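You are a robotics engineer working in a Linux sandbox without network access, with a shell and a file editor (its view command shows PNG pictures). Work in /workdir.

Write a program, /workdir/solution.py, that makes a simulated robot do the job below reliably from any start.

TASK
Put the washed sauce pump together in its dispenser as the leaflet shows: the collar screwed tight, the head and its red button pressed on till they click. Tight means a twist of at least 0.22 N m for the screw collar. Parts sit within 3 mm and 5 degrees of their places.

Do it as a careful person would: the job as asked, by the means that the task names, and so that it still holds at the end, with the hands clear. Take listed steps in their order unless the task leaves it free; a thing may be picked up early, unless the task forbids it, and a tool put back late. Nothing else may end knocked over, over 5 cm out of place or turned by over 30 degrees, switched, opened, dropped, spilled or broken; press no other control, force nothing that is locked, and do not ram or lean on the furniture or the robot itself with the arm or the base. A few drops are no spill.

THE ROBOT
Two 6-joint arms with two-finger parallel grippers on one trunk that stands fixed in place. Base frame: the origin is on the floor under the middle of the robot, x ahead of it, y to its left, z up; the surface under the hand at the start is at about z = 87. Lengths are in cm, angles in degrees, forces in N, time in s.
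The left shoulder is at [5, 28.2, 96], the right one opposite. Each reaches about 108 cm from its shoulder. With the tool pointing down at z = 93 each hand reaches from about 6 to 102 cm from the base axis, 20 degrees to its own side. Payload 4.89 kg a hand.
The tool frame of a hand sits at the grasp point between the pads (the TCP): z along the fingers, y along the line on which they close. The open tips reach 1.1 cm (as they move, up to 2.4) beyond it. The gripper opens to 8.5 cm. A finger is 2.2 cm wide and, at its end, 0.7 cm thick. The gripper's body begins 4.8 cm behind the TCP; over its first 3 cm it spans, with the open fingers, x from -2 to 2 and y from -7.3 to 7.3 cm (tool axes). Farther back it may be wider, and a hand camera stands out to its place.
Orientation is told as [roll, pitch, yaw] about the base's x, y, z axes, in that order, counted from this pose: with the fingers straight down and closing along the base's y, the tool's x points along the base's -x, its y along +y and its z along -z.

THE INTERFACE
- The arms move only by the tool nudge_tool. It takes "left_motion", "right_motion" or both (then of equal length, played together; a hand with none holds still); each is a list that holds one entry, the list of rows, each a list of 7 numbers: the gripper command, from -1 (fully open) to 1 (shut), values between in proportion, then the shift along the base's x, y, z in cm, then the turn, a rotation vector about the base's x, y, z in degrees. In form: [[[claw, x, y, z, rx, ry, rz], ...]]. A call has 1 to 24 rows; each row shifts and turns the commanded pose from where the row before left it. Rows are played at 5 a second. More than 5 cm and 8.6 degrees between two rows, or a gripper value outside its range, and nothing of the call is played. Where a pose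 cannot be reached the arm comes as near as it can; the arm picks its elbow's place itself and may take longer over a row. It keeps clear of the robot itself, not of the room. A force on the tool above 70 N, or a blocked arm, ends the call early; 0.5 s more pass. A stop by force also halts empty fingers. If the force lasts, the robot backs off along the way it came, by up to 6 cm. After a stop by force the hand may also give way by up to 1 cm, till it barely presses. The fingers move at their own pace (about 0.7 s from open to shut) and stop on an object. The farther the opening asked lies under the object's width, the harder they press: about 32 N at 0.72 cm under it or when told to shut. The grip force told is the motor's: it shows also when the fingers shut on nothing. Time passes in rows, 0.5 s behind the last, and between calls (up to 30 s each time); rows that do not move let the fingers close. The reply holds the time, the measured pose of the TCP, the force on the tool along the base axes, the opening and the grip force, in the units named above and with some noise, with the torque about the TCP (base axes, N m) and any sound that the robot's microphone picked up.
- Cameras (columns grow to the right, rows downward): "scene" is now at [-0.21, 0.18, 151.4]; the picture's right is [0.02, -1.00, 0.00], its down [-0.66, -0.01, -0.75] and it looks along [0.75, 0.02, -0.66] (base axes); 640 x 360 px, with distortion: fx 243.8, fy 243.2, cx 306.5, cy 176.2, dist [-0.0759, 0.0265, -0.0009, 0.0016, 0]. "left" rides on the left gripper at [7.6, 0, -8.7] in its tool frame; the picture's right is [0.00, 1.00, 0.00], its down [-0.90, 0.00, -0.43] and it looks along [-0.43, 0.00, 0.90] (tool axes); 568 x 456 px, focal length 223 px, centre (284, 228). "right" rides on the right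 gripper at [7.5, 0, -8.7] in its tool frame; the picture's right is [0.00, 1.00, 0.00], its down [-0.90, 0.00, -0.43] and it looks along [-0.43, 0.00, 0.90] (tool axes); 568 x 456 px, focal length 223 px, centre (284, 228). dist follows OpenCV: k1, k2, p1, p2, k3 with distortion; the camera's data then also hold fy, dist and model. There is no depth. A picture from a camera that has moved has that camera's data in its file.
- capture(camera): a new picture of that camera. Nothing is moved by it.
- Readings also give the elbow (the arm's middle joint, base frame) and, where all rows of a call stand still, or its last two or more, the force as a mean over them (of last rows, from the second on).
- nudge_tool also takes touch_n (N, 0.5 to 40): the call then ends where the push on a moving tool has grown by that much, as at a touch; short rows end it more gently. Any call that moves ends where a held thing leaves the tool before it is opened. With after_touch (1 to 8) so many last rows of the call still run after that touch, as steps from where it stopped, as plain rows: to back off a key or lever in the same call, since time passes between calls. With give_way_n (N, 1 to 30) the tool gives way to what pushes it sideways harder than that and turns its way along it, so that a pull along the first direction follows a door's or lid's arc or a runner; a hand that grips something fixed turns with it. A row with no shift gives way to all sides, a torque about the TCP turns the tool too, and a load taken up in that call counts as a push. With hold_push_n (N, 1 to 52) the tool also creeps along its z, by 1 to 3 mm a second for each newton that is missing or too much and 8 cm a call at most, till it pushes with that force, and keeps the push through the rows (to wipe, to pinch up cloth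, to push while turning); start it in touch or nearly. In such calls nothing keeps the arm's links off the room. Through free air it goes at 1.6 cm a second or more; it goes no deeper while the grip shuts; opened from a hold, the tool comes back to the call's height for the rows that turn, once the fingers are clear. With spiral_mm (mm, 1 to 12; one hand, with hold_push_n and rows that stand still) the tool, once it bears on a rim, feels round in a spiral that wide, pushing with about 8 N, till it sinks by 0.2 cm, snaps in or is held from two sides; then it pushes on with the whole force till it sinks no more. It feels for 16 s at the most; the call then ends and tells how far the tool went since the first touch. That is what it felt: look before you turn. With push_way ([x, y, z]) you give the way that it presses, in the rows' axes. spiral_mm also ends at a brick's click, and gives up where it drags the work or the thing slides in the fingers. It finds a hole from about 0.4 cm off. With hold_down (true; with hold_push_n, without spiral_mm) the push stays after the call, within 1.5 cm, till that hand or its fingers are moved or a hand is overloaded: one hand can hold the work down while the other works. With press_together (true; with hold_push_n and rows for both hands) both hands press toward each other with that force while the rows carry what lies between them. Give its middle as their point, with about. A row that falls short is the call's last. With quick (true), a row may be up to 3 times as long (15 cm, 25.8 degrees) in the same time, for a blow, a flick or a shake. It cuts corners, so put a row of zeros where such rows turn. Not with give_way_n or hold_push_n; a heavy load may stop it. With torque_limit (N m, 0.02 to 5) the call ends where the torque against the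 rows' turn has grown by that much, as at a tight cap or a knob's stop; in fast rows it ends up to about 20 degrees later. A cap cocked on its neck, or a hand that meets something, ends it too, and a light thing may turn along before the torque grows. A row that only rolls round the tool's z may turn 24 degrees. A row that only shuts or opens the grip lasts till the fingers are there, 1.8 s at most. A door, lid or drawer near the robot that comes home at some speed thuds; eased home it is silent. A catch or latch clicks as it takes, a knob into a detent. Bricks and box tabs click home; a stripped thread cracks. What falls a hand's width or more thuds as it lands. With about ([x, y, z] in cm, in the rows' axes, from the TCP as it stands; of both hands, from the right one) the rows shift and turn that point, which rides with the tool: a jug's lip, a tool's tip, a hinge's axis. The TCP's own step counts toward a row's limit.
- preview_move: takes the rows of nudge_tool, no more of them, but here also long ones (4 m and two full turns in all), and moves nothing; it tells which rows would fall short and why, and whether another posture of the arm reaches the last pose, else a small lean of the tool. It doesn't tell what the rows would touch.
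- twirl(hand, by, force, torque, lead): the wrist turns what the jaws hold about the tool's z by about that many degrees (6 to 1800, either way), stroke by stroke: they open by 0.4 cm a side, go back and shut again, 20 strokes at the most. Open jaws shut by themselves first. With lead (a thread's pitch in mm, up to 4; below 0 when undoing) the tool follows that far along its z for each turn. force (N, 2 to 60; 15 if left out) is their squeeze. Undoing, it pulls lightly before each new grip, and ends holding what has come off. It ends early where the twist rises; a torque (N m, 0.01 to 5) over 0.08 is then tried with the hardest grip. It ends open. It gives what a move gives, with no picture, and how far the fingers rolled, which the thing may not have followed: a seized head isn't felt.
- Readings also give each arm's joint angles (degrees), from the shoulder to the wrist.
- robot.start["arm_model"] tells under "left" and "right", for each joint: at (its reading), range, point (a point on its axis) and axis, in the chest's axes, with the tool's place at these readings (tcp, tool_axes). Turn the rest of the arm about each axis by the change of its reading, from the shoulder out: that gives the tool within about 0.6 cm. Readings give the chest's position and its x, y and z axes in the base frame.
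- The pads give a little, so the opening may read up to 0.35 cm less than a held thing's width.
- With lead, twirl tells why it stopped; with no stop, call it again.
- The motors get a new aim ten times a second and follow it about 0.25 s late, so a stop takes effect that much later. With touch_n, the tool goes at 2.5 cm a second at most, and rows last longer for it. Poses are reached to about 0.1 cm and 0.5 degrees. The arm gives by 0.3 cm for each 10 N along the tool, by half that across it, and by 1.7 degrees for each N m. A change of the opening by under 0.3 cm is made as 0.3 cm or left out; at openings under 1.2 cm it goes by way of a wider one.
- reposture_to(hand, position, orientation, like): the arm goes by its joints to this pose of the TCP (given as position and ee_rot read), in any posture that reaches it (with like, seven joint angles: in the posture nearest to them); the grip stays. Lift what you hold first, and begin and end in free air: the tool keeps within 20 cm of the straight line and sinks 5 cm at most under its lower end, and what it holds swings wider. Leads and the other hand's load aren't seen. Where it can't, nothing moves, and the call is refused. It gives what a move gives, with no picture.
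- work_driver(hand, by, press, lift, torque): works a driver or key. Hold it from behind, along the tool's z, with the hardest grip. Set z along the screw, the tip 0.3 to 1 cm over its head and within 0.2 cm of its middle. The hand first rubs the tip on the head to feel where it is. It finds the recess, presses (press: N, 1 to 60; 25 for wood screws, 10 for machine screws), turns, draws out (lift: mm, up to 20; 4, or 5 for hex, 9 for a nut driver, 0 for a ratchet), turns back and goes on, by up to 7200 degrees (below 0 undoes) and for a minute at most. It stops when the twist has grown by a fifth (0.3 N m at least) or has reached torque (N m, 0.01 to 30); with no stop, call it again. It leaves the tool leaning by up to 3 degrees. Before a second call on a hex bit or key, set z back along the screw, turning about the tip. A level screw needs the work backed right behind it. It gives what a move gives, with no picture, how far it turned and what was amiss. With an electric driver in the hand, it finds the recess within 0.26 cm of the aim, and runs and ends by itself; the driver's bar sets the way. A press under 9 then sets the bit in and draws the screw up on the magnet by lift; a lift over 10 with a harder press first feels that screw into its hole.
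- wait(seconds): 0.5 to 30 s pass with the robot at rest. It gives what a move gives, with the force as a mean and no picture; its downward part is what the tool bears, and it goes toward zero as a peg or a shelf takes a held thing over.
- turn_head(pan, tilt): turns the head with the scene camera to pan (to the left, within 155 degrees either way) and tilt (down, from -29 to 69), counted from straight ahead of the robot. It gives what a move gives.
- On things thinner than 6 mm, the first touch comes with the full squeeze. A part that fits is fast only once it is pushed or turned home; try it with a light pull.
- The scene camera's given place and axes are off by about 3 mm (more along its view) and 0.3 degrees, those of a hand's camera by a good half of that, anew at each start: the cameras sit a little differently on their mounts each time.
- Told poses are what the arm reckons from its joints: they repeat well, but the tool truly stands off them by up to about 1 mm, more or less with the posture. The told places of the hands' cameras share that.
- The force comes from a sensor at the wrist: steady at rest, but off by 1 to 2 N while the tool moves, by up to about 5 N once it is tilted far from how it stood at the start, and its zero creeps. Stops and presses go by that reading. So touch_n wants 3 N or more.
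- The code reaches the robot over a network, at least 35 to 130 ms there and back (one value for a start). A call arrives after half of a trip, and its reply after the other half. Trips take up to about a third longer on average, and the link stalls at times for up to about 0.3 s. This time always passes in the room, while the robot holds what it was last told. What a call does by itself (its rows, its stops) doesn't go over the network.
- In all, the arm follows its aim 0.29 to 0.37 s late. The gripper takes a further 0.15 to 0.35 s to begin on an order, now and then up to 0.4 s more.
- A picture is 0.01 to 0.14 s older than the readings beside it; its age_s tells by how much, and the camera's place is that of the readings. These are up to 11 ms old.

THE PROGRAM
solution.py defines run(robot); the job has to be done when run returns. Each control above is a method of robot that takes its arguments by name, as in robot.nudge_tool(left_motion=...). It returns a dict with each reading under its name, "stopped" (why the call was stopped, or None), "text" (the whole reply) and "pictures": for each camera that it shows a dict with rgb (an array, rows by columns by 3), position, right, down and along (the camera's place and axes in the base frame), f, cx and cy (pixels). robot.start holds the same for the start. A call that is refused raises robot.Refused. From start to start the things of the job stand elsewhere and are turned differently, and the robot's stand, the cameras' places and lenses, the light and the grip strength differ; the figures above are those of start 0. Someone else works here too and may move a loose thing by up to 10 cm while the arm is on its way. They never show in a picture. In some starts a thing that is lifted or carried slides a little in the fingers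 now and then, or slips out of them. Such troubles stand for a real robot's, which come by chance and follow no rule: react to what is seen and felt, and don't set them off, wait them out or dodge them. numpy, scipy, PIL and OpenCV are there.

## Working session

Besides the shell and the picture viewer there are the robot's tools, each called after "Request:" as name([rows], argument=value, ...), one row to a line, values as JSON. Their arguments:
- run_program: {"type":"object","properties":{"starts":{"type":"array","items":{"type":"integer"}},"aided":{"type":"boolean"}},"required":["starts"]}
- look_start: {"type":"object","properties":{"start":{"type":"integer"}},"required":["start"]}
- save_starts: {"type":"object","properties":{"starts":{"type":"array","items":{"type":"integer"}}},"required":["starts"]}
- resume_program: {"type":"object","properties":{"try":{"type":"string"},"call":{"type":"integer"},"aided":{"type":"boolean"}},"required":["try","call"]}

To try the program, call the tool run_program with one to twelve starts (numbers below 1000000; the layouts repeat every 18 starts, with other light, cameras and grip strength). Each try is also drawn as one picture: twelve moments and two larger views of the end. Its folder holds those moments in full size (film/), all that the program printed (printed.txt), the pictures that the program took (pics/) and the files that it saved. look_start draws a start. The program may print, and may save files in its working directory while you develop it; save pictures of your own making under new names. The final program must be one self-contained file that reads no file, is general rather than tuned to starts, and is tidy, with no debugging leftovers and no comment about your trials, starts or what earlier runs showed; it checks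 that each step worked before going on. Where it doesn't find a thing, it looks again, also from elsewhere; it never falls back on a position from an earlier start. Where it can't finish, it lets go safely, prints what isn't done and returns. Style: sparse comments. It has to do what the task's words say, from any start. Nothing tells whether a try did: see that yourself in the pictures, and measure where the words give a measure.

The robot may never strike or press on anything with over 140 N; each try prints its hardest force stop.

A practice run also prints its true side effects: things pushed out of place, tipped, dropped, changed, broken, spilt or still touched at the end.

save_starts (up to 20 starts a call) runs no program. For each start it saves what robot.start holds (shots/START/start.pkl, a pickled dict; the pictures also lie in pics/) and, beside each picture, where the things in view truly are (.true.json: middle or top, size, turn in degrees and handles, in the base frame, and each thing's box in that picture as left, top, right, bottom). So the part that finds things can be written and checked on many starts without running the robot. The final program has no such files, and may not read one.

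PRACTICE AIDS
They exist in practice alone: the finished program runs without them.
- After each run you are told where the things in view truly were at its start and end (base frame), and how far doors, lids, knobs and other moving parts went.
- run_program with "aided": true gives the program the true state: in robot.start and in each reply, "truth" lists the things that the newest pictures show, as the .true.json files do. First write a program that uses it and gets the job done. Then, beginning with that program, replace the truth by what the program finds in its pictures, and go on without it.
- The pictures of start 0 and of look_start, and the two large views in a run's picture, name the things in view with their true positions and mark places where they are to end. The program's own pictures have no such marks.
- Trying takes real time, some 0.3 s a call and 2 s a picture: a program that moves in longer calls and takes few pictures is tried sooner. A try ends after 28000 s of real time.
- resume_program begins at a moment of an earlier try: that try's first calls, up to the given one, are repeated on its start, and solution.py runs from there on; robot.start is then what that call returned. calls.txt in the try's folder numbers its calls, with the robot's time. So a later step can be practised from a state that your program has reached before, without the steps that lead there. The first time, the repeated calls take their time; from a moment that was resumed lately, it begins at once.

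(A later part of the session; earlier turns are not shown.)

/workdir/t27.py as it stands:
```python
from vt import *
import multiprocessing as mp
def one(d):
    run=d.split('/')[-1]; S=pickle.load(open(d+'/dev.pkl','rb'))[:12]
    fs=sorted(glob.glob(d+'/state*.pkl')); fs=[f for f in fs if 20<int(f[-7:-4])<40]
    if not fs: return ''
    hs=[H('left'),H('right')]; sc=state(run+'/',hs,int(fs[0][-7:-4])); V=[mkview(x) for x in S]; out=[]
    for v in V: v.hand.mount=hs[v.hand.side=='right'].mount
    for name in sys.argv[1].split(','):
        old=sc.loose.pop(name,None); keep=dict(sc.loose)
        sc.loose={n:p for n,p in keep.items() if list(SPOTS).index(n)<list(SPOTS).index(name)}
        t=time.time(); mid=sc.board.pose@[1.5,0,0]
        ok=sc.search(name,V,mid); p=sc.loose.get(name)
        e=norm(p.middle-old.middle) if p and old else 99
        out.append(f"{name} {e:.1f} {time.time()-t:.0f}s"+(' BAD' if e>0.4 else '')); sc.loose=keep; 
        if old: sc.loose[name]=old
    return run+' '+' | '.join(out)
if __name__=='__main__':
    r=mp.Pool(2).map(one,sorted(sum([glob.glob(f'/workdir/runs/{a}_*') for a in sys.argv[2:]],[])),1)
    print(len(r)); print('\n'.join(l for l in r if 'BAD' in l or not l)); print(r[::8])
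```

```bash
cd /workdir; sed -n '/== fit gasket/,/search gasket/p' runs/025_start110/log.txt | grep -v 'circle>go\|go>park' | cut -c1-200; sed -n '/== fit gasket/,/== fit barrel/p' runs/030_start213/log.txt | grep -v 'circle>go\|go>park' | cut -c1-200; cat t23.py
```

```text
== fit gasket call 26
  plan gasket left cost 0.02 final True lean 0/0 open 2.05 hold [0.79 1.36 2.92]
  dispenser [ 56.03 -10.47  87.8 ] [0.03 0.03]
  track gasket True [56.53  5.53 88.73] 0.65 err [0.03 0.03 0.03] tilt 0.0/0
  plan gasket left cost 0.03 final True lean 0/0 open 2.05 hold [1.11 1.11 2.92]
      41 t111 close_in>go l [56.92  7.12 95.62] [ -0.   0. -16.] w 2.07 F [ 0.6  0.1 -0.4] Tz 0.02  
      43 t114 fit>pick_up l [56.93  7.02 92.  ] [  0.   0. -16.] w 2.07 F [ 1.  -0.2  0.1] Tz 0.02  
      44 t118 fit>pick_up l [56.99  6.99 91.02] [  0.  -0. -16.] w 2.07 F [ 0.4  0.4 -0.3] Tz 0.02  
      45 t119 pick_up>grip l [56.99  6.98 91.02] [  0.  -0. -16.] w 1.2 F [ 0.4  0.3 -0.5] Tz 0.02  
      46 t121 fit>pick_up l [56.95  6.99 95.03] [  0.  -0. -16.] w 1.2 F [ 0.2  1.1 -0.6] Tz -0.01  
      47 t126 line_up>go l [ 56.84  -9.03 104.16] [ -1.  -0. -30.] w 1.15 F [ 0.1  0.4 -0.9] Tz 0.0  
  load gasket m 0.45>0.56 before err [ 0.01  0.1  -0.01] tilt 0.6/1 after err [ 0.05  0.05 -0.03] tilt 0.8/1 w 1.15 disp 0.65
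SKEW gasket [-0.19 -0.26  0.  ]
      49 t128 fit>put_on l [ 56.94  -8.78 102.3 ] [  0.  -1. -30.] w 1.15 F [ 0.5  0.6 -0.1] Tz 0.02  
      50 t129 fit>put_on l [ 57.01  -8.79 102.19] [  0.  -1. -30.] w 1.15 F [ 0.6  0.5 -0.4] Tz 0.01  
      51 t132 fit>put_on l [ 56.99  -8.83 101.73] [  0.  -1. -30.] w 1.15 F [0.6 0.2 0.4] Tz -0.01 TOUCH 
      52 t133 let_go>grip l [ 56.99  -8.83 101.73] [  0.  -1. -30.] w 2.07 F [ 0.4 -0.2 -0.3] Tz 0.01  
      53 t135 fit>let_go l [ 56.95  -8.82 106.22] [  0.  -1. -30.] w 2.07 F [ 0.  -0.2 -0.8] Tz -0.03  
  dispenser [ 56.06 -10.48  87.79] [0.06 0.02]
  sits gasket False None | true [ -2.6   4.7 107. ] tilt 2 yaw 141.0
  search gasket [ 56.03 -10.47  98.85] False None None 
== fit gasket call 26
  plan gasket left cost 0.02 final True lean 0/0 open 2.05 hold [0.41 1.52 2.92]
  dispenser [56.07 -0.56 87.79] 
  track gasket True [56.55 15.44 88.72] 0.62 
  plan gasket left cost 0.02 final True lean 0/0 open 2.05 hold [0.41 1.52 2.92]
      40 t108 close_in>go l [56.96 16.93 95.7 ] [  0.   0. -13.] w 2.05 F [-0.6 -0.3  0.7] Tz 0.01  
      42 t111 fit>pick_up l [56.98 16.94 91.85] [  0.   0. -14.] w 2.05 F [-0.4  0.1  0.6] Tz 0.02  
      43 t114 fit>pick_up l [56.97 16.92 91.07] [  0.   0. -14.] w 2.05 F [-0.9 -0.2  0.3] Tz 0.03  
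      44 t116 pick_up>grip l [56.96 16.95 91.07] [  0.   0. -14.] w 1.19 F [-0.6  0.   0.4] Tz 0.03  
      45 t118 fit>pick_up l [56.92 16.97 95.05] [  0.   0. -14.] w 1.19 F [-0.4 -0.1 -0.1] Tz 0.0  
      46 t120 line_up>go l [ 56.9   16.58 102.29] [  0.  -0. -14.] w 0.72 F [-0.3  0.   0.1] Tz 0.01 stopped in row 7 (left hand): the held thing left the tool; the commanded pose is now the measured 
  TROUBLE it slipped out of the fingers
  RECOVER gasket  46
      47 t122 let_go>grip l [ 56.9   16.57 102.28] [  0.  -0. -14.] w 1.66 F [-0.2  0.1 -0.2] Tz 0.01  
      48 t123 recover>let_go l [ 56.91  16.58 106.76] [  0.  -0. -14.] w 1.66 F [-0.3  0.   0.2] Tz 0.0  
  search gasket [ 56.9   16.58 111.  ] True [56.53 15.42 88.7 ] 0.63 
  track gasket True [56.52 15.46 88.69] 0.61 
  plan gasket left cost 0.06 final True lean 0/0 open 2.05 hold [1.11 1.11 2.92]
  track gasket True [56.52 15.43 88.7 ] 0.64 
  plan gasket left cost 0.06 final True lean 0/0 open 2.05 hold [1.11 1.11 2.92]
      67 t167 close_in>go l [57.49 16.71 95.69] [  0.   0. -37.] w 2.02 F [-0.7  0.   0.2] Tz 0.02  
      69 t169 fit>pick_up l [57.5  16.71 91.9 ] [  0.   0. -37.] w 2.02 F [-0.8  0.1  0.3] Tz 0.02  
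      70 t173 fit>pick_up l [57.5  16.69 90.99] [  0.   0. -37.] w 2.02 F [-0.6  0.   0.3] Tz 0.02  
      71 t175 pick_up>grip l [57.49 16.69 90.99] [  0.  -0. -37.] w 1.19 F [-0.5  0.3  0.7] Tz 0.01  
      72 t177 fit>pick_up l [57.49 16.7  94.99] [  0.   0. -37.] w 1.19 F [-0.7  0.  -0.1] Tz 0.01  
      73 t182 line_up>go l [ 56.85   0.73 104.16] [  0.  -0. -30.] w 1.19 F [-0.4  0.  -0.1] Tz 0.02  
  load gasket m 0.28>0.51 before  after  w 1.19 disp 0.62
      75 t183 put_on>put_on l [ 56.71   0.87 102.23] [  0.  -1. -30.] w 1.19 F [-0.4 -0.4 -0.2] Tz 0.01  
      76 t184 put_on>put_on l [ 56.7    0.87 102.26] [  0.  -1. -30.] w 1.19 F [-0.5 -0.5  0. ] Tz 0.01  
      77 t187 put_on>put_on l [ 56.73   0.86 101.31] [  0.  -1. -31.] w 1.19 F [-0.6  0.   0.6] Tz 0.01  
  STOP gasket -0.21
      78 t189 let_go>grip l [ 56.73   0.86 101.31] [  0.  -1. -31.] w 2.16 F [-0.3 -0.2  0.1] Tz 0.03  
      79 t191 fit>let_go l [ 56.68   0.86 105.72] [  0.  -1. -31.] w 2.16 F [-0.5 -0.2 -0.3] Tz 0.01  
  dispenser [56.07 -0.57 87.79] 
  sits gasket True [-0.03 -0.02 -0.06] tilt 1.0 yaw -0.3 | 
== fit barrel call 85
from vt import *
run=sys.argv[1]; name=sys.argv[2]; c0,c1=int(sys.argv[3]),int(sys.argv[4]); half=int(sys.argv[5]) if len(sys.argv)>5 else 50
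x=pickle.load(open(f'/workdir/runs/{run}/dev.pkl','rb'))
sc=state(run,[H('left'),H('right')],c0); part=sc.loose[name]
V=[mkview(s) for s in x if c0<=s['call']<=c1]
rows=[]
for v in V:
    print(v.x['call'],v.x['why'],round(match(part,[v],sc.screens(part)),2))
    a=crop(v,[part],part.middle,half,3,sc.screens(part),dots=False); b=crop(v,[part],part.middle,half,3,sc.screens(part))
    rgb=v.rgb; v.rgb=np.repeat((v.mask(SPOTS[name][0])*255).astype(np.uint8)[...,None],3,2); m=crop(v,[part],part.middle,half,3,sc.screens(part)); v.rgb=rgb
    rows.append(np.vstack([a,b,m]))
cv2.imwrite('/workdir/v/o.png',np.hstack(rows)[...,::-1])
```

```bash
cd /workdir; time python3 t27.py bush,ring 022 025 026 029 030 2>&1 | tail -8
```

```text
44

['022_start100 bush 0.0 1s | ring 0.0 1s', '025_start108 bush 0.0 1s | ring 0.0 0s', '026_start116 bush 0.0 1s | ring 0.0 0s', '029_start204 bush 0.0 1s | ring 0.0 0s', '030_start202 bush 0.0 1s | ring 0.0 0s', '030_start218 bush 0.0 1s | ring 0.0 0s']
real	0m31.490s
user	0m50.317s
sys	0m3.281s
```

Request:
run_program(starts=[212,213,214,222,223,224,225,226,227,228,229,230])

```text
start 212: the program ran to its end; ended at 960 s after 407 calls; force stops 0; side effects: none; picture: runs/031_start212/film.png
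truly, at the start (base frame, cm): neck gasket middle [56.5, 15.5, 88.7], turned -90.0 degrees; pump barrel middle [65.9, 3.1, 92.7], turned 83.0 degrees; valve ball middle [47.4, 19.8, 88.6], turned 163.0 degrees; return spring middle [61.4, 21.6, 90.0], turned -147.0 degrees; pump plunger middle [65.0, -14.5, 92.5], turned -90.0 degrees; guide bush middle [73.9, -7.2, 87.9], turned -15.0 degrees; portion ring middle [62.2, -34.2, 87.6], turned 139.0 degrees; screw collar middle [57.4, -17.7, 90.1], turned -173.0 degrees; pump head middle [75.3, -24.5, 88.8], turned 9.0 degrees; push button middle [53.8, 9.1, 88.5], turned 44.0 degrees; sauce dispenser middle [56.0, -0.5, 93.4], turned -90.0 degrees; sauce pump parts board middle [59.0, -0.5, 88.6], turned -90.0 degrees; sanitiser spray middle [80.0, -35.5, 100.5], turned -30.0 degrees; striped glass cloth middle [86.6, 39.8, 120.9], its own corners [[96.3, 43.2, 118.6], [91.8, 29.4, 119.2], [91.8, 30.2, 121.6], [73.7, 50.9, 122.2]], 25% lying open; sauce pump leaflet middle [87.3, 9.6, 100.3], turned -91.0 degrees; dish cloth middle [61.0, -54.5, 87.1], its own corners [[49.1, -42.7, 87.4], [49.1, -66.4, 87.2], [72.9, -66.4, 87.1], [72.9, -42.6, 87.3]], 100% lying open
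truly, at the end (base frame, cm): portion ring middle [56.0, -0.5, 102.9], turned 169.0 degrees; screw collar middle [56.0, -0.5, 100.0], turned -172.0 degrees; pump head middle [56.0, -3.2, 107.5], turned -89.0 degrees; push button middle [55.9, -0.5, 109.0], turned 74.0 degrees; dish cloth middle [61.0, -54.5, 87.1], its own corners [[49.1, -42.7, 87.4], [49.1, -66.4, 87.2], [72.9, -66.4, 87.1], [72.9, -42.6, 87.3]], 100% lying open; dinner plate middle [61.0, 60.5, 88.2], turned 180.0 degrees; sanitiser spray trigger middle [76.8, -33.7, 109.5], turned to -0.0 degrees (shut 0.0, open 20.0)
truly, parts that move: sanitiser spray trigger turns from 0 (shut) to 20 (open) degrees: -0 at the start, -0 to -0 on the way, -0 at the end; detergent pump head slides from 0 (shut) to 18 (open) mm: -0 at the start, -0 to -0 on the way, -0 at the end
bush: it is no longer where it was seen
  (call 169)
Done.

start 213: the program ran to its end; ended at 1008 s after 426 calls; force stops 0; side effects: none; picture: runs/031_start213/film.png
truly, at the start (base frame, cm): neck gasket middle [56.5, 15.5, 88.7], turned -90.0 degrees; pump barrel middle [65.0, 15.5, 92.7], turned -90.0 degrees; valve ball middle [69.7, 24.4, 88.6], turned 146.0 degrees; return spring middle [43.7, 16.0, 88.0], turned 90.0 degrees; pump plunger middle [65.0, -14.5, 92.5], turned -90.0 degrees; guide bush middle [54.6, -9.7, 88.7], turned -100.0 degrees; portion ring middle [67.8, -33.1, 87.6], turned -77.0 degrees; screw collar middle [56.5, -19.3, 90.1], turned -90.0 degrees; pump head middle [66.6, -23.9, 89.3], turned 23.0 degrees; push button middle [48.4, 9.8, 88.5], turned -107.0 degrees; sanitiser spray trigger middle [76.8, -33.7, 109.5], turned to -0.0 degrees (shut 0.0, open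 20.0); sauce dispenser middle [56.0, -0.5, 93.4], turned -90.0 degrees; sauce pump parts board middle [59.0, -0.5, 88.6], turned -90.0 degrees; sauce pump leaflet middle [85.3, 8.6, 100.3], turned -89.0 degrees; sanitiser spray middle [80.0, -35.5, 100.5], turned -30.0 degrees; striped glass cloth middle [86.6, 39.8, 120.9], its own corners [[96.3, 43.2, 118.6], [91.8, 29.4, 119.2], [91.8, 30.2, 121.6], [73.7, 50.9, 122.2]], 25% lying open
truly, at the end (base frame, cm): portion ring middle [56.1, -0.5, 102.9], turned -92.0 degrees; screw collar middle [56.1, -0.5, 100.0], turned -82.0 degrees; pump head middle [56.1, -3.2, 107.5], turned -90.0 degrees; push button middle [56.1, -0.5, 109.0], turned -114.0 degrees; dish cloth middle [61.0, -54.5, 87.1], its own corners [[49.1, -42.7, 87.4], [49.1, -66.4, 87.2], [72.9, -66.4, 87.1], [72.9, -42.6, 87.3]], 100% lying open; dinner plate middle [61.0, 60.5, 88.2], turned 180.0 degrees; sanitiser spray trigger middle [76.8, -33.7, 109.5], turned to -0.0 degrees (shut 0.0, open 20.0)
truly, parts that move: sanitiser spray trigger turns from 0 (shut) to 20 (open) degrees: -0 at the start, -0 to -0 on the way, -0 at the end; detergent pump head slides from 0 (shut) to 18 (open) mm: -0 at the start, -0 to -0 on the way, -0 at the end
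Done.

start 214: the program ran to its end; ended at 937 s after 399 calls; force stops 0; side effects: none; picture: runs/031_start214/film.png
truly, at the start (base frame, cm): neck gasket middle [66.5, 10.5, 88.7], turned -90.0 degrees; pump barrel middle [75.0, 10.5, 92.7], turned -90.0 degrees; valve ball middle [71.1, 20.5, 88.6], turned 142.0 degrees; return spring middle [60.6, 15.4, 90.0], turned 13.0 degrees; pump plunger middle [75.0, -19.5, 92.5], turned -90.0 degrees; guide bush middle [79.8, 0.4, 88.7], turned 33.0 degrees; portion ring middle [76.2, -37.3, 87.6], turned 14.0 degrees; screw collar middle [66.9, -20.9, 90.1], turned 44.0 degrees; pump head middle [76.7, -27.9, 89.3], turned 28.0 degrees; push button middle [57.6, 5.2, 88.5], turned 165.0 degrees; sanitiser spray trigger middle [86.8, -38.7, 109.5], turned to -0.0 degrees (shut 0.0, open 20.0); sanitiser spray middle [90.0, -40.5, 100.5], turned -30.0 degrees; dish cloth middle [71.0, -59.5, 87.1], its own corners [[59.1, -47.7, 87.4], [59.1, -71.4, 87.2], [82.9, -71.4, 87.1], [82.9, -47.6, 87.3]], 100% lying open; sauce dispenser middle [66.0, -5.5, 93.4], turned -90.0 degrees; sauce pump parts board middle [69.0, -5.5, 88.6], turned -90.0 degrees; steel scourer middle [95.0, -22.5, 89.1]
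truly, at the end (base frame, cm): pump plunger middle [66.0, -5.6, 102.5], turned -83.0 degrees; portion ring middle [66.0, -5.6, 102.9], turned 95.0 degrees; screw collar middle [66.0, -5.5, 100.0], turned 40.0 degrees; pump head middle [66.0, -8.3, 107.5], turned -89.0 degrees; push button middle [65.9, -5.6, 109.0], turned 159.0 degrees
truly, parts that move: sanitiser spray trigger turns from 0 (shut) to 20 (open) degrees: -0 at the start, -0 to -0 on the way, -0 at the end; detergent pump head slides from 0 (shut) to 18 (open) mm: -0 at the start, -0 to -0 on the way, -0 at the end
Done.

start 222: the program ran to its end; ended at 966 s after 402 calls; force stops 0; side effects: none; picture: runs/031_start222/film.png
truly, at the start (base frame, cm): neck gasket middle [66.5, 20.5, 88.7], turned -90.0 degrees; pump barrel middle [75.0, 20.5, 92.7], turned -90.0 degrees; valve ball middle [81.9, 23.6, 87.8], turned -90.0 degrees; return spring middle [69.2, 29.2, 90.0], turned 93.0 degrees; pump plunger middle [75.0, -9.5, 92.5], turned -90.0 degrees; guide bush middle [82.1, -10.6, 88.3], turned 98.0 degrees; portion ring middle [57.7, -25.2, 88.1], turned 108.0 degrees; screw collar middle [77.0, 9.3, 90.1], turned -97.0 degrees; pump head middle [57.9, -14.0, 89.3], turned 165.0 degrees; push button middle [60.5, 14.5, 88.5], turned -90.0 degrees; sauce dispenser middle [66.0, 4.5, 93.4], turned -90.0 degrees; sauce pump parts board middle [69.0, 4.5, 88.6], turned -90.0 degrees
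truly, at the end (base frame, cm): pump plunger middle [66.1, 4.5, 102.5], turned -78.0 degrees; portion ring middle [66.1, 4.5, 102.9], turned -152.0 degrees; screw collar middle [66.1, 4.4, 100.0], turned -123.0 degrees; pump head middle [66.0, 1.8, 107.5], turned -91.0 degrees; push button middle [66.1, 4.5, 109.0], turned -82.0 degrees
truly, parts that move: sanitiser spray trigger turns from 0 (shut) to 20 (open) degrees: -0 at the start, -0 to -0 on the way, -0 at the end
Done.

start 223: the program ran to its end; ended at 932 s after 397 calls; force stops 0; side effects: none; picture: runs/031_start223/film.png
truly, at the start (base frame, cm): neck gasket middle [56.5, 5.5, 88.7], turned -90.0 degrees; pump barrel middle [63.2, 2.8, 92.7], turned 105.0 degrees; valve ball middle [57.4, 16.6, 88.6], turned -31.0 degrees; return spring middle [48.9, 2.5, 90.0], turned -112.0 degrees; pump plunger middle [65.0, -24.5, 92.5], turned -90.0 degrees; guide bush middle [69.5, -5.1, 88.7], turned -18.0 degrees; portion ring middle [71.4, -36.5, 88.2], turned 13.0 degrees; screw collar middle [74.8, -29.2, 89.3], turned -168.0 degrees; pump head middle [49.4, -22.7, 89.3], turned 103.0 degrees; push button middle [46.5, -5.2, 88.3], turned 62.0 degrees; sanitiser spray trigger middle [76.8, -43.7, 109.5], turned to -0.0 degrees (shut 0.0, open 20.0); sauce dispenser middle [56.0, -10.5, 93.4], turned -90.0 degrees; sauce pump parts board middle [59.0, -10.5, 88.6], turned -90.0 degrees; sanitiser spray middle [80.0, -45.5, 100.5], turned -30.0 degrees; striped glass cloth middle [86.6, 29.8, 120.9], its own corners [[96.2, 33.2, 118.6], [91.8, 19.4, 119.2], [91.8, 20.2, 121.6], [73.7, 40.9, 122.2]], 25% lying open; dish cloth middle [61.0, -64.5, 87.1], its own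 corners [[49.1, -52.7, 87.4], [49.1, -76.4, 87.2], [72.9, -76.4, 87.1], [72.9, -52.6, 87.3]], 100% lying open
truly, at the end (base frame, cm): pump barrel middle [56.0, -10.6, 95.9], turned 94.0 degrees; valve ball middle [56.0, -10.6, 92.2], turned -107.0 degrees; return spring middle [56.0, -10.7, 95.5], turned -120.0 degrees; pump plunger middle [56.0, -10.6, 102.5], turned -46.0 degrees; guide bush middle [56.0, -10.6, 100.9], turned -4.0 degrees; portion ring middle [56.0, -10.6, 102.9], turned 68.0 degrees; screw collar middle [56.1, -10.6, 100.0], turned -178.0 degrees; pump head middle [55.9, -13.3, 107.6], turned -91.0 degrees; push button middle [56.0, -10.6, 109.0], turned 64.0 degrees; dinner plate middle [61.0, 50.5, 88.2], turned 180.0 degrees; sanitiser spray trigger middle [76.8, -43.7, 109.5], turned to -0.0 degrees (shut 0.0, open 20.0); dish cloth middle [61.0, -64.5, 87.1], its own corners [[49.1, -52.7, 87.4], [49.1, -76.4, 87.2], [72.9, -76.4, 87.1], [72.9, -52.6, 87.3]], 100% lying open
truly, parts that move: sanitiser spray trigger turns from 0 (shut) to 20 (open) degrees: -0 at the start, -0 to -0 on the way, -0 at the end
collar: it is no longer where it was seen
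  (call 195)
Done.

start 224: the program ran to its end; ended at 908 s after 386 calls; force stops 0; side effects: none; picture: runs/031_start224/film.png
truly, at the start (base frame, cm): neck gasket middle [56.5, 15.5, 88.7], turned -90.0 degrees; pump barrel middle [65.8, 8.4, 92.7], turned -79.0 degrees; valve ball middle [69.3, 21.1, 88.6], turned 14.0 degrees; return spring middle [68.7, 13.6, 90.0], turned 174.0 degrees; pump plunger middle [65.0, -14.5, 92.5], turned -90.0 degrees; guide bush middle [70.5, -20.2, 88.7], turned 75.0 degrees; portion ring middle [67.9, -33.6, 87.6], turned -86.0 degrees; screw collar middle [70.4, -9.8, 90.1], turned 86.0 degrees; pump head middle [53.3, -18.0, 89.3], turned -22.0 degrees; push button middle [46.2, -2.1, 88.2], turned 156.0 degrees; sauce dispenser middle [56.0, -0.5, 93.4], turned -90.0 degrees; sauce pump parts board middle [59.0, -0.5, 88.6], turned -90.0 degrees; sanitiser spray trigger middle [76.8, -33.7, 109.5], turned to -0.0 degrees (shut 0.0, open 20.0); striped glass cloth middle [86.6, 39.8, 120.9], its own corners [[96.2, 43.3, 118.6], [91.8, 29.4, 119.2], [91.7, 30.2, 121.6], [73.7, 50.9, 122.2]], 25% lying open; sauce pump leaflet middle [85.8, 8.1, 100.3], turned -90.0 degrees
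truly, at the end (base frame, cm): pump barrel middle [56.0, -0.4, 95.9], turned -98.0 degrees; valve ball middle [56.0, -0.4, 92.2], turned 35.0 degrees; return spring middle [56.0, -0.4, 95.5], turned 158.0 degrees; pump plunger middle [56.1, -0.5, 102.5], turned -68.0 degrees; guide bush middle [56.0, -0.4, 100.9], turned 94.0 degrees; portion ring middle [56.1, -0.5, 102.9], turned -52.0 degrees; screw collar middle [56.1, -0.4, 100.0], turned 94.0 degrees; pump head middle [56.0, -3.1, 107.5], turned -92.0 degrees; push button middle [56.0, -0.4, 109.0], turned 149.0 degrees; dish cloth middle [61.0, -54.5, 87.1], its own corners [[49.1, -42.7, 87.4], [49.1, -66.4, 87.2], [73.0, -66.4, 87.1], [73.0, -42.6, 87.3]], 100% lying open; dinner plate middle [61.0, 60.5, 88.2], turned -180.0 degrees; sanitiser spray trigger middle [76.8, -33.7, 109.5], turned to -0.0 degrees (shut 0.0, open 20.0)
truly, parts that move: sanitiser spray trigger turns from 0 (shut) to 20 (open) degrees: -0 at the start, -0 to -0 on the way, -0 at the end
Done.

start 225: the program ran to its end; ended at 1163 s after 506 calls; force stops 0; side effects: none; picture: runs/031_start225/film.png
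truly, at the start (base frame, cm): neck gasket middle [56.5, 20.5, 88.7], turned -90.0 degrees; pump barrel middle [65.0, 20.5, 92.7], turned -90.0 degrees; valve ball middle [61.0, 29.7, 88.6], turned -9.0 degrees; return spring middle [69.7, 17.8, 90.0], turned 6.0 degrees; pump plunger middle [65.0, -9.5, 92.5], turned -90.0 degrees; guide bush middle [69.8, 2.0, 88.7], turned -91.0 degrees; portion ring middle [62.5, -29.2, 87.6], turned -136.0 degrees; screw collar middle [58.2, -16.1, 90.1], turned -161.0 degrees; pump head middle [47.9, -11.0, 89.3], turned 84.0 degrees; push button middle [48.9, 17.1, 88.5], turned 158.0 degrees; sauce dispenser middle [56.0, 4.5, 93.4], turned -90.0 degrees; sauce pump parts board middle [59.0, 4.5, 88.6], turned -90.0 degrees; sanitiser spray trigger middle [76.8, -28.7, 109.5], turned to -0.0 degrees (shut 0.0, open 20.0); sauce pump leaflet middle [84.5, 14.7, 100.3], turned -87.0 degrees; striped glass cloth middle [86.6, 44.8, 120.9], its own corners [[96.3, 48.2, 118.6], [91.8, 34.4, 119.2], [91.8, 35.2, 121.6], [73.7, 55.9, 122.2]], 25% lying open
truly, at the end (base frame, cm): portion ring middle [56.0, 4.5, 102.9], turned -108.0 degrees; screw collar middle [56.0, 4.5, 100.0], turned -153.0 degrees; pump head middle [56.0, 1.8, 107.5], turned -89.0 degrees; push button middle [56.0, 4.5, 109.0], turned 141.0 degrees; dish cloth middle [61.0, -49.5, 87.1], its own corners [[49.1, -37.7, 87.4], [49.1, -61.4, 87.2], [72.9, -61.4, 87.1], [72.9, -37.6, 87.3]], 100% lying open; dinner plate middle [61.0, 65.5, 88.2], turned 180.0 degrees; sanitiser spray trigger middle [76.8, -28.7, 109.5], turned to -0.0 degrees (shut 0.0, open 20.0)
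truly, parts that move: sanitiser spray trigger turns from 0 (shut) to 20 (open) degrees: -0 at the start, -0 to -0 on the way, -0 at the end; detergent pump head slides from 0 (shut) to 18 (open) mm: -0 at the start, -0 to -0 on the way, -0 at the end
barrel: it does not go on
  (call 140)
Done.

start 226: the program ran to its end; ended at 848 s after 373 calls; force stops 0; side effects: none; picture: runs/031_start226/film.png
truly, at the start (base frame, cm): neck gasket middle [66.5, 5.5, 88.7], turned -90.0 degrees; pump barrel middle [75.0, 5.5, 92.7], turned -90.0 degrees; valve ball middle [68.2, 11.6, 88.6], turned 104.0 degrees; return spring middle [61.7, 7.6, 90.0], turned 170.0 degrees; pump plunger middle [75.0, -24.5, 92.5], turned -90.0 degrees; guide bush middle [76.7, -2.9, 88.7], turned 59.0 degrees; portion ring middle [66.5, -36.7, 88.4], turned -90.0 degrees; screw collar middle [77.8, -11.1, 90.1], turned -129.0 degrees; pump head middle [79.3, -34.5, 89.3], turned -35.0 degrees; push button middle [60.5, -0.5, 88.5], turned -90.0 degrees; sauce dispenser middle [66.0, -10.5, 93.4], turned -90.0 degrees; sanitiser spray trigger middle [86.8, -43.7, 109.5], turned to -0.0 degrees (shut 0.0, open 20.0); sauce pump parts board middle [69.0, -10.5, 88.6], turned -90.0 degrees
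truly, at the end (base frame, cm): pump barrel middle [66.0, -10.5, 95.9], turned -97.0 degrees; valve ball middle [66.0, -10.6, 92.2], turned 103.0 degrees; return spring middle [66.0, -10.5, 95.5], turned 165.0 degrees; pump plunger middle [66.0, -10.5, 102.5], turned -49.0 degrees; guide bush middle [66.0, -10.5, 100.9], turned 8.0 degrees; portion ring middle [66.0, -10.5, 102.9], turned -75.0 degrees; screw collar middle [66.0, -10.5, 100.0], turned -158.0 degrees; pump head middle [65.9, -13.2, 107.5], turned -91.0 degrees; push button middle [65.9, -10.5, 109.0], turned -39.0 degrees
truly, parts that move: sanitiser spray trigger turns from 0 (shut) to 20 (open) degrees: -0 at the start, -0 to -0 on the way, -0 at the end; detergent pump head slides from 0 (shut) to 18 (open) mm: -0 at the start, -0 to -0 on the way, -0 at the end
Done.

start 227: the program ran to its end; ended at 880 s after 381 calls; force stops 0; side effects: none; picture: runs/031_start227/film.png
truly, at the start (base frame, cm): neck gasket middle [61.5, 15.5, 88.7], turned -90.0 degrees; pump barrel middle [68.3, 12.5, 92.7], turned -32.0 degrees; valve ball middle [59.7, 30.7, 87.8], turned -53.0 degrees; return spring middle [55.8, 17.9, 90.0], turned -143.0 degrees; pump plunger middle [70.0, -14.5, 92.5], turned -90.0 degrees; guide bush middle [79.6, -17.1, 87.9], turned 10.0 degrees; portion ring middle [70.6, -34.0, 87.6], turned -32.0 degrees; screw collar middle [61.5, -19.3, 90.1], turned -90.0 degrees; pump head middle [74.9, -23.2, 89.2], turned -4.0 degrees; push button middle [54.1, 8.4, 88.5], turned 14.0 degrees; sanitiser spray trigger middle [81.8, -33.7, 109.5], turned to -0.0 degrees (shut 0.0, open 20.0); sauce dispenser middle [61.0, -0.5, 93.4], turned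 -90.0 degrees; striped glass cloth middle [91.6, 39.8, 120.9], its own corners [[101.3, 43.2, 118.6], [96.8, 29.4, 119.2], [96.8, 30.2, 121.6], [78.7, 50.9, 122.2]], 25% lying open; sauce pump parts board middle [64.0, -0.5, 88.6], turned -90.0 degrees; sauce pump leaflet middle [91.1, 9.5, 100.3], turned -94.0 degrees; sanitiser spray middle [85.0, -35.5, 100.5], turned -30.0 degrees
truly, at the end (base frame, cm): pump plunger middle [61.1, -0.6, 102.5], turned -118.0 degrees; portion ring middle [61.1, -0.6, 102.9], turned 20.0 degrees; screw collar middle [61.1, -0.6, 100.0], turned -73.0 degrees; pump head middle [61.1, -3.3, 107.5], turned -90.0 degrees; push button middle [61.1, -0.6, 109.0], turned 4.0 degrees; dish cloth middle [66.0, -54.5, 87.1], its own corners [[54.1, -42.7, 87.4], [54.1, -66.4, 87.2], [77.9, -66.4, 87.1], [77.9, -42.6, 87.3]], 100% lying open; dinner plate middle [66.0, 60.5, 88.2], turned 180.0 degrees
truly, parts that move: sanitiser spray trigger turns from 0 (shut) to 20 (open) degrees: -0 at the start, -0 to -0 on the way, -0 at the end
Done.

start 228: the program ran to its end; ended at 1035 s after 463 calls; force stops 0; side effects: none; picture: runs/031_start228/film.png
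truly, at the start (base frame, cm): neck gasket middle [56.5, 20.5, 88.7], turned -90.0 degrees; pump barrel middle [65.0, 20.5, 92.7], turned -90.0 degrees; valve ball middle [69.5, 26.0, 88.6], turned -163.0 degrees; return spring middle [62.3, 29.5, 90.0], turned -164.0 degrees; pump plunger middle [65.0, -9.5, 92.5], turned -90.0 degrees; guide bush middle [67.7, -4.5, 88.7], turned 23.0 degrees; portion ring middle [63.3, -29.8, 87.6], turned 45.0 degrees; screw collar middle [72.0, -12.1, 89.9], turned -173.0 degrees; pump head middle [47.1, -10.2, 89.3], turned 126.0 degrees; push button middle [66.7, 14.0, 88.5], turned -132.0 degrees; sauce dispenser middle [56.0, 4.5, 93.4], turned -90.0 degrees; sauce pump parts board middle [59.0, 4.5, 88.6], turned -90.0 degrees; sanitiser spray trigger middle [76.8, -28.7, 109.5], turned to -0.0 degrees (shut 0.0, open 20.0); sauce pump leaflet middle [84.7, 15.1, 100.3], turned -84.0 degrees; striped glass cloth middle [86.6, 44.8, 120.9], its own corners [[96.3, 48.2, 118.6], [91.8, 34.4, 119.2], [91.8, 35.2, 121.6], [73.7, 55.9, 122.2]], 25% lying open
truly, at the end (base frame, cm): pump plunger middle [56.1, 4.6, 102.5], turned -72.0 degrees; portion ring middle [56.1, 4.6, 102.9], turned 71.0 degrees; screw collar middle [56.1, 4.6, 100.0], turned -134.0 degrees; pump head middle [56.0, 2.0, 107.5], turned -91.0 degrees; push button middle [56.1, 4.6, 109.0], turned -144.0 degrees; dish cloth middle [61.0, -49.5, 87.1], its own corners [[49.1, -37.7, 87.4], [49.1, -61.4, 87.2], [72.9, -61.4, 87.1], [72.9, -37.6, 87.3]], 100% lying open; dinner plate middle [61.0, 65.5, 88.2], turned 180.0 degrees; sanitiser spray trigger middle [76.8, -28.7, 109.5], turned to -0.0 degrees (shut 0.0, open 20.0)
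truly, parts that move: sanitiser spray trigger turns from 0 (shut) to 20 (open) degrees: -0 at the start, -0 to -0 on the way, -0 at the end; detergent pump head slides from 0 (shut) to 18 (open) mm: -0 at the start, -0 to -0 on the way, -0 at the end
collar: it slipped out of the fingers
  (call 236)
collar: it is no longer where it was seen
  (call 258)
Done.

start 229: the program ran to its end; ended at 922 s after 391 calls; force stops 0; side effects: none; picture: runs/031_start229/film.png
truly, at the start (base frame, cm): neck gasket middle [66.5, 25.5, 88.7], turned -90.0 degrees; pump barrel middle [75.0, 25.5, 92.7], turned -90.0 degrees; valve ball middle [84.7, 28.3, 87.8], turned 62.0 degrees; return spring middle [79.3, 36.1, 90.0], turned -47.0 degrees; pump plunger middle [75.0, -4.5, 92.5], turned -90.0 degrees; guide bush middle [80.0, -1.6, 88.7], turned -99.0 degrees; portion ring middle [74.6, -28.4, 87.6], turned -16.0 degrees; screw collar middle [66.8, -1.5, 90.1], turned -20.0 degrees; pump head middle [83.4, -12.6, 88.5], turned 75.0 degrees; push button middle [60.5, 19.5, 88.5], turned -90.0 degrees; sauce dispenser middle [66.0, 9.5, 93.4], turned -90.0 degrees; sauce pump parts board middle [69.0, 9.5, 88.6], turned -90.0 degrees
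truly, at the end (base frame, cm): portion ring middle [66.0, 9.5, 102.9], turned 11.0 degrees; screw collar middle [66.0, 9.5, 100.0], turned -77.0 degrees; pump head middle [65.9, 6.8, 107.5], turned -90.0 degrees; push button middle [65.9, 9.4, 109.0], turned -69.0 degrees
truly, parts that move: sanitiser spray trigger turns from 0 (shut) to 20 (open) degrees: -0 at the start, -0 to -0 on the way, -0 at the end; detergent pump head slides from 0 (shut) to 18 (open) mm: -0 at the start, -0 to -0 on the way, -0 at the end
Done.

start 230: the program ran to its end; ended at 975 s after 413 calls; force stops 0; side effects: none; picture: runs/031_start230/film.png
truly, at the start (base frame, cm): neck gasket middle [56.5, 15.5, 88.7], turned -90.0 degrees; pump barrel middle [65.9, 3.1, 92.7], turned 83.0 degrees; valve ball middle [47.4, 19.8, 88.6], turned 163.0 degrees; return spring middle [61.4, 21.6, 90.0], turned -147.0 degrees; pump plunger middle [65.0, -14.5, 92.5], turned -90.0 degrees; guide bush middle [73.9, -7.2, 87.9], turned -15.0 degrees; portion ring middle [62.2, -34.2, 87.6], turned 139.0 degrees; screw collar middle [57.4, -17.7, 90.1], turned -173.0 degrees; pump head middle [75.3, -24.5, 88.8], turned 9.0 degrees; push button middle [53.8, 9.1, 88.5], turned 44.0 degrees; sauce dispenser middle [56.0, -0.5, 93.4], turned -90.0 degrees; sanitiser spray trigger middle [76.8, -33.7, 109.5], turned to -0.0 degrees (shut 0.0, open 20.0); sauce pump parts board middle [59.0, -0.5, 88.6], turned -90.0 degrees; sanitiser spray middle [80.0, -35.5, 100.5], turned -30.0 degrees
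truly, at the end (base frame, cm): portion ring middle [56.0, -0.6, 102.9], turned 168.0 degrees; screw collar middle [56.0, -0.6, 100.0], turned -170.0 degrees; pump head middle [56.1, -3.2, 107.5], turned -89.0 degrees; push button middle [56.0, -0.5, 109.0], turned 71.0 degrees; dish cloth middle [61.0, -54.5, 87.1], its own corners [[49.1, -42.7, 87.4], [49.1, -66.4, 87.2], [73.0, -66.4, 87.1], [73.0, -42.6, 87.3]], 100% lying open; dinner plate middle [61.0, 60.5, 88.2], turned -180.0 degrees; sanitiser spray trigger middle [76.8, -33.7, 109.5], turned to -0.0 degrees (shut 0.0, open 20.0)
truly, parts that move: sanitiser spray trigger turns from 0 (shut) to 20 (open) degrees: -0 at the start, -0 to -0 on the way, -0 at the end; detergent pump head slides from 0 (shut) to 18 (open) mm: -0 at the start, -0 to -0 on the way, -0 at the end
head: it slipped out of the fingers
  (call 308)
Done.
```

```bash
cd /workdir; sed -n '/== fit barrel/,/== fit ball/p' runs/031_start225/log.txt | grep -v 'circle>go\|go>park' | cut -c1-170 | awk 'NR<28 || (NR%6==0) || !/put_on/'
```

```text
== fit barrel call 59
  plan barrel left cost 0.02 final True lean 0/0 open 5.30 hold [ 0.    0.   11.29]
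  track barrel True [65.01 20.49 92.71] 0.67 
  plan barrel left cost 0.01 final True lean 0/0 open 5.30 hold [ 0.    0.   11.29]
      66 t175 close_in>go l [ 64.95  20.4  103.66] [ 0.  0. -8.] w 5.33 F [-0.4  0.1 -0.1] Tz 0.03  
      68 t179 fit>pick_up l [64.97 20.58 99.21] [ 0.  0. -8.] w 5.33 F [-0.3  0.   0. ] Tz 0.02  
      69 t181 pick_up>grip l [64.97 20.58 99.22] [ 0.  0. -8.] w 3.25 F [-0.5  0.1  0. ] Tz 0.01  
      70 t183 fit>pick_up l [ 64.96  20.56 103.18] [ 0.  0. -8.] w 3.25 F [-0.8  0.2 -0.2] Tz -0.01  
      71 t188 line_up>go l [ 55.97   4.52 113.34] [  0.   0. -30.] w 3.25 F [-0.2 -0.2 -0.5] Tz 0.02  
  load barrel m 0.53>0.61 before  after  w 3.25 disp 0.65
      73 t190 put_on>put_on l [ 55.97   4.53 111.37] [  0.  -0. -30.] w 3.25 F [-0.5  0.8 -0.5] Tz 0.03  
      74 t191 put_on>put_on l [ 55.96   4.52 111.26] [  0.  -0. -30.] w 3.25 F [-0.3  0.2  0. ] Tz 0.01  
      75 t194 put_on>put_on l [ 55.96   4.53 110.33] [  0.   0. -30.] w 3.25 F [-0.4  0.1 -0.4] Tz -0.01 TOUCH 
      76 t196 put_on>put_on l [ 56.11   4.56 110.83] [  0.   0. -30.] w 3.25 F [-0.8  0.2 -0.6] Tz 0.0  
      77 t198 put_on>put_on l [ 56.05   4.54 110.39] [  0.  -0. -30.] w 3.25 F [-1.8  0.  -0.1] Tz 0.01 TOUCH 
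      78 t200 put_on>put_on l [ 55.68   4.53 110.89] [  0.  -0. -30.] w 3.25 F [-0.5  0.2  0.2] Tz 0.01  
      79 t202 put_on>put_on l [ 55.75   4.53 110.39] [  0.  -0. -30.] w 3.25 F [-0.9  0.3  0.3] Tz 0.01 TOUCH 
      80 t204 put_on>put_on l [ 56.01   4.72 110.88] [  0.  -0. -30.] w 3.25 F [-0.8  0.4 -0.3] Tz 0.01  
      81 t206 put_on>put_on l [ 55.96   4.68 110.42] [  0.  -0. -30.] w 3.25 F [-1.   0.6  0.5] Tz 0.02 TOUCH 
      82 t208 put_on>put_on l [ 55.83   4.34 110.9 ] [  0.   0. -30.] w 3.25 F [-0.9 -0.1 -0.7] Tz 0.01  
      83 t211 put_on>put_on l [ 55.81   4.42 110.38] [  1.  -0. -30.] w 3.25 F [-1.3  0.6  0.4] Tz 0.0 TOUCH 
      84 t212 put_on>put_on l [ 55.81   4.73 110.87] [  1.  -0. -30.] w 3.25 F [-0.9  0.2 -0.1] Tz 0.01  
      85 t214 put_on>put_on l [ 55.8    4.69 110.41] [  0.  -0. -30.] w 3.25 F [-0.4 -0.3  1.1] Tz 0.02 TOUCH 
      86 t216 put_on>put_on l [ 56.04   4.36 110.89] [  1.  -0. -30.] w 3.25 F [-0.4  0.7 -0.5] Tz 0.0  
      87 t218 put_on>put_on l [ 56.01   4.39 110.43] [  0.   0. -30.] w 3.25 F [-0.1  0.4 -0.2] Tz 0.01 TOUCH 
      88 t220 put_on>put_on l [ 56.29   4.73 110.94] [  0.   0. -30.] w 3.25 F [-1.  -0.7 -0.2] Tz 0.0  
      89 t222 put_on>put_on l [ 56.35   4.71 110.76] [  0.   0. -30.] w 3.25 F [-1.3  0.4  0.5] Tz 0.02 TOUCH 
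      92 t227 put_on>put_on l [ 55.77   4.96 111.24] [  1.  -0. -30.] w 3.25 F [-0.4  0.1 -0.9] Tz 0.02  
      98 t239 put_on>put_on l [ 55.73   4.15 110.95] [  0.   0. -30.] w 3.25 F [-0.9  0.8 -0.3] Tz -0.01  
      104 t250 put_on>put_on l [ 55.95   4.54 111.25] [  0.  -0. -30.] w 3.25 F [-1.2  0.3 -0.6] Tz 0.01  
      106 t253 line_up>go l [ 55.87   4.56 113.31] [  0.  -0. -30.] w 3.25 F [-0.4  0.4 -1.1] Tz 0.01  
  load barrel m 0.49>0.58 before  after  w 3.25 disp 0.67
      110 t259 put_on>put_on l [ 55.98   4.53 110.4 ] [  0.   2. -30.] w 3.25 F [-1.5  0.3  1.3] Tz 0.01 TOUCH 
      116 t270 put_on>put_on l [ 56.09   4.7  110.52] [  0.   2. -30.] w 3.25 F [-0.6  0.7 -1.2] Tz -0.01 TOUCH 
      122 t283 put_on>put_on l [ 56.1    4.39 110.46] [  0.   2. -31.] w 3.25 F [-1.   0.5  0.3] Tz 0.0 TOUCH 
      128 t294 put_on>put_on l [ 55.88   4.88 110.53] [  0.   2. -30.] w 3.25 F [-0.9 -0.7  0.2] Tz 0.01 TOUCH 
      134 t306 put_on>put_on l [ 55.75   4.16 110.78] [  0.   2. -30.] w 3.25 F [-0.5  0.7  0.4] Tz -0.01 TOUCH 
      140 t317 put_on>put_on l [ 56.04   4.59 113.23] [  0.   2. -31.] w 3.25 F [-0.9  0.5 -0.8] Tz 0.0  
  TROUBLE it does not go on
  RECOVER barrel  140
      141 t320 recover>recover l [ 56.04   4.56 117.21] [  0.   2. -31.] w 3.25 F [-1.3  0.4 -0.9] Tz -0.01  
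      142 t325 set_down>go l [ 38.98   4.54 102.36] [  0.   2. -31.] w 3.25 F [-0.7  0.5 -0.6] Tz 0.03  
  load barrel m 0.43>0.58 before  after  w 3.25 disp 0.55
      144 t330 recover>set_down l [39.16  4.33 98.43] [  0.   3. -31.] w 3.25 F [-0.6  1.   0.4] Tz 0.01 TOUCH 
      145 t332 let_go>grip l [39.16  4.33 98.44] [  0.   3. -31.] w 4.11 F [-0.8  0.9  0.3] Tz 0.02  
      146 t333 set_down>let_go l [ 39.37   4.22 102.91] [  0.   3. -31.] w 4.11 F [-1.   0.1 -0.2] Tz 0.0  
  plan barrel left cost 0.04 final True lean 1/0 open 5.30 hold [ 0.    0.   11.29]
  track barrel True [39.24  4.39 91.9 ] 0.55 
  plan barrel left cost 0.02 final True lean 0/0 open 5.30 hold [ 0.    0.   11.29]
      153 t352 close_in>go l [ 39.17   4.33 102.79] [  0.   0. -29.] w 5.33 F [-0.8  0.2 -0.2] Tz 0.02  
      155 t356 fit>pick_up l [39.2   4.31 98.24] [  0.   0. -29.] w 5.33 F [-0.9  0.5 -0.2] Tz 0.04  
      156 t359 pick_up>grip l [39.2   4.32 98.26] [  0.   0. -29.] w 3.25 F [-0.5  0.4 -0.2] Tz 0.04  
      157 t361 fit>pick_up l [ 39.15   4.35 102.23] [  0.   0. -29.] w 3.25 F [-0.9  0.2 -0.7] Tz 0.0  
      158 t366 line_up>go l [ 56.05   4.45 113.2 ] [  0.   0. -30.] w 3.25 F [-1.3  0.4 -0.6] Tz 0.02  
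  load barrel m 0.54>0.58 before  after  w 3.25 disp 0.66
      160 t368 put_on>put_on l [ 56.03   4.55 111.18] [ -0.   0. -30.] w 3.25 F [-0.5  0.6  0.4] Tz 0.03  
      166 t380 put_on>put_on l [ 55.85   4.51 110.21] [ -0.  -0. -30.] w 3.25 F [0.3 0.4 0.4] Tz 0.03 TOUCH 
      172 t392 put_on>put_on l [ 55.95   4.66 110.25] [ -0.  -0. -30.] w 3.25 F [-1.2 -0.8  1.1] Tz 0.01 TOUCH 
      178 t403 put_on>put_on l [ 56.21   4.94 110.64] [ -0.  -0. -30.] w 3.25 F [-0.7  0.6  0.8] Tz 0.03 TOUCH 
  STOP barrel 1.05
      184 t420 let_go>grip l [ 55.6    4.76 103.28] [ -0.  -0. -30.] w 4.11 F [-0.9  0.  -0.5] Tz 0.03  
      185 t421 fit>let_go l [ 55.64   4.79 107.8 ] [ -0.  -0. -30.] w 4.11 F [-0.7  0.  -0.5] Tz 0.01  
  dispenser [56.02  4.49 87.8 ] 
  sits barrel True [-0.15 -0.    0.09] tilt 0.4 yaw -0.5 | 
== fit ball call 191
```

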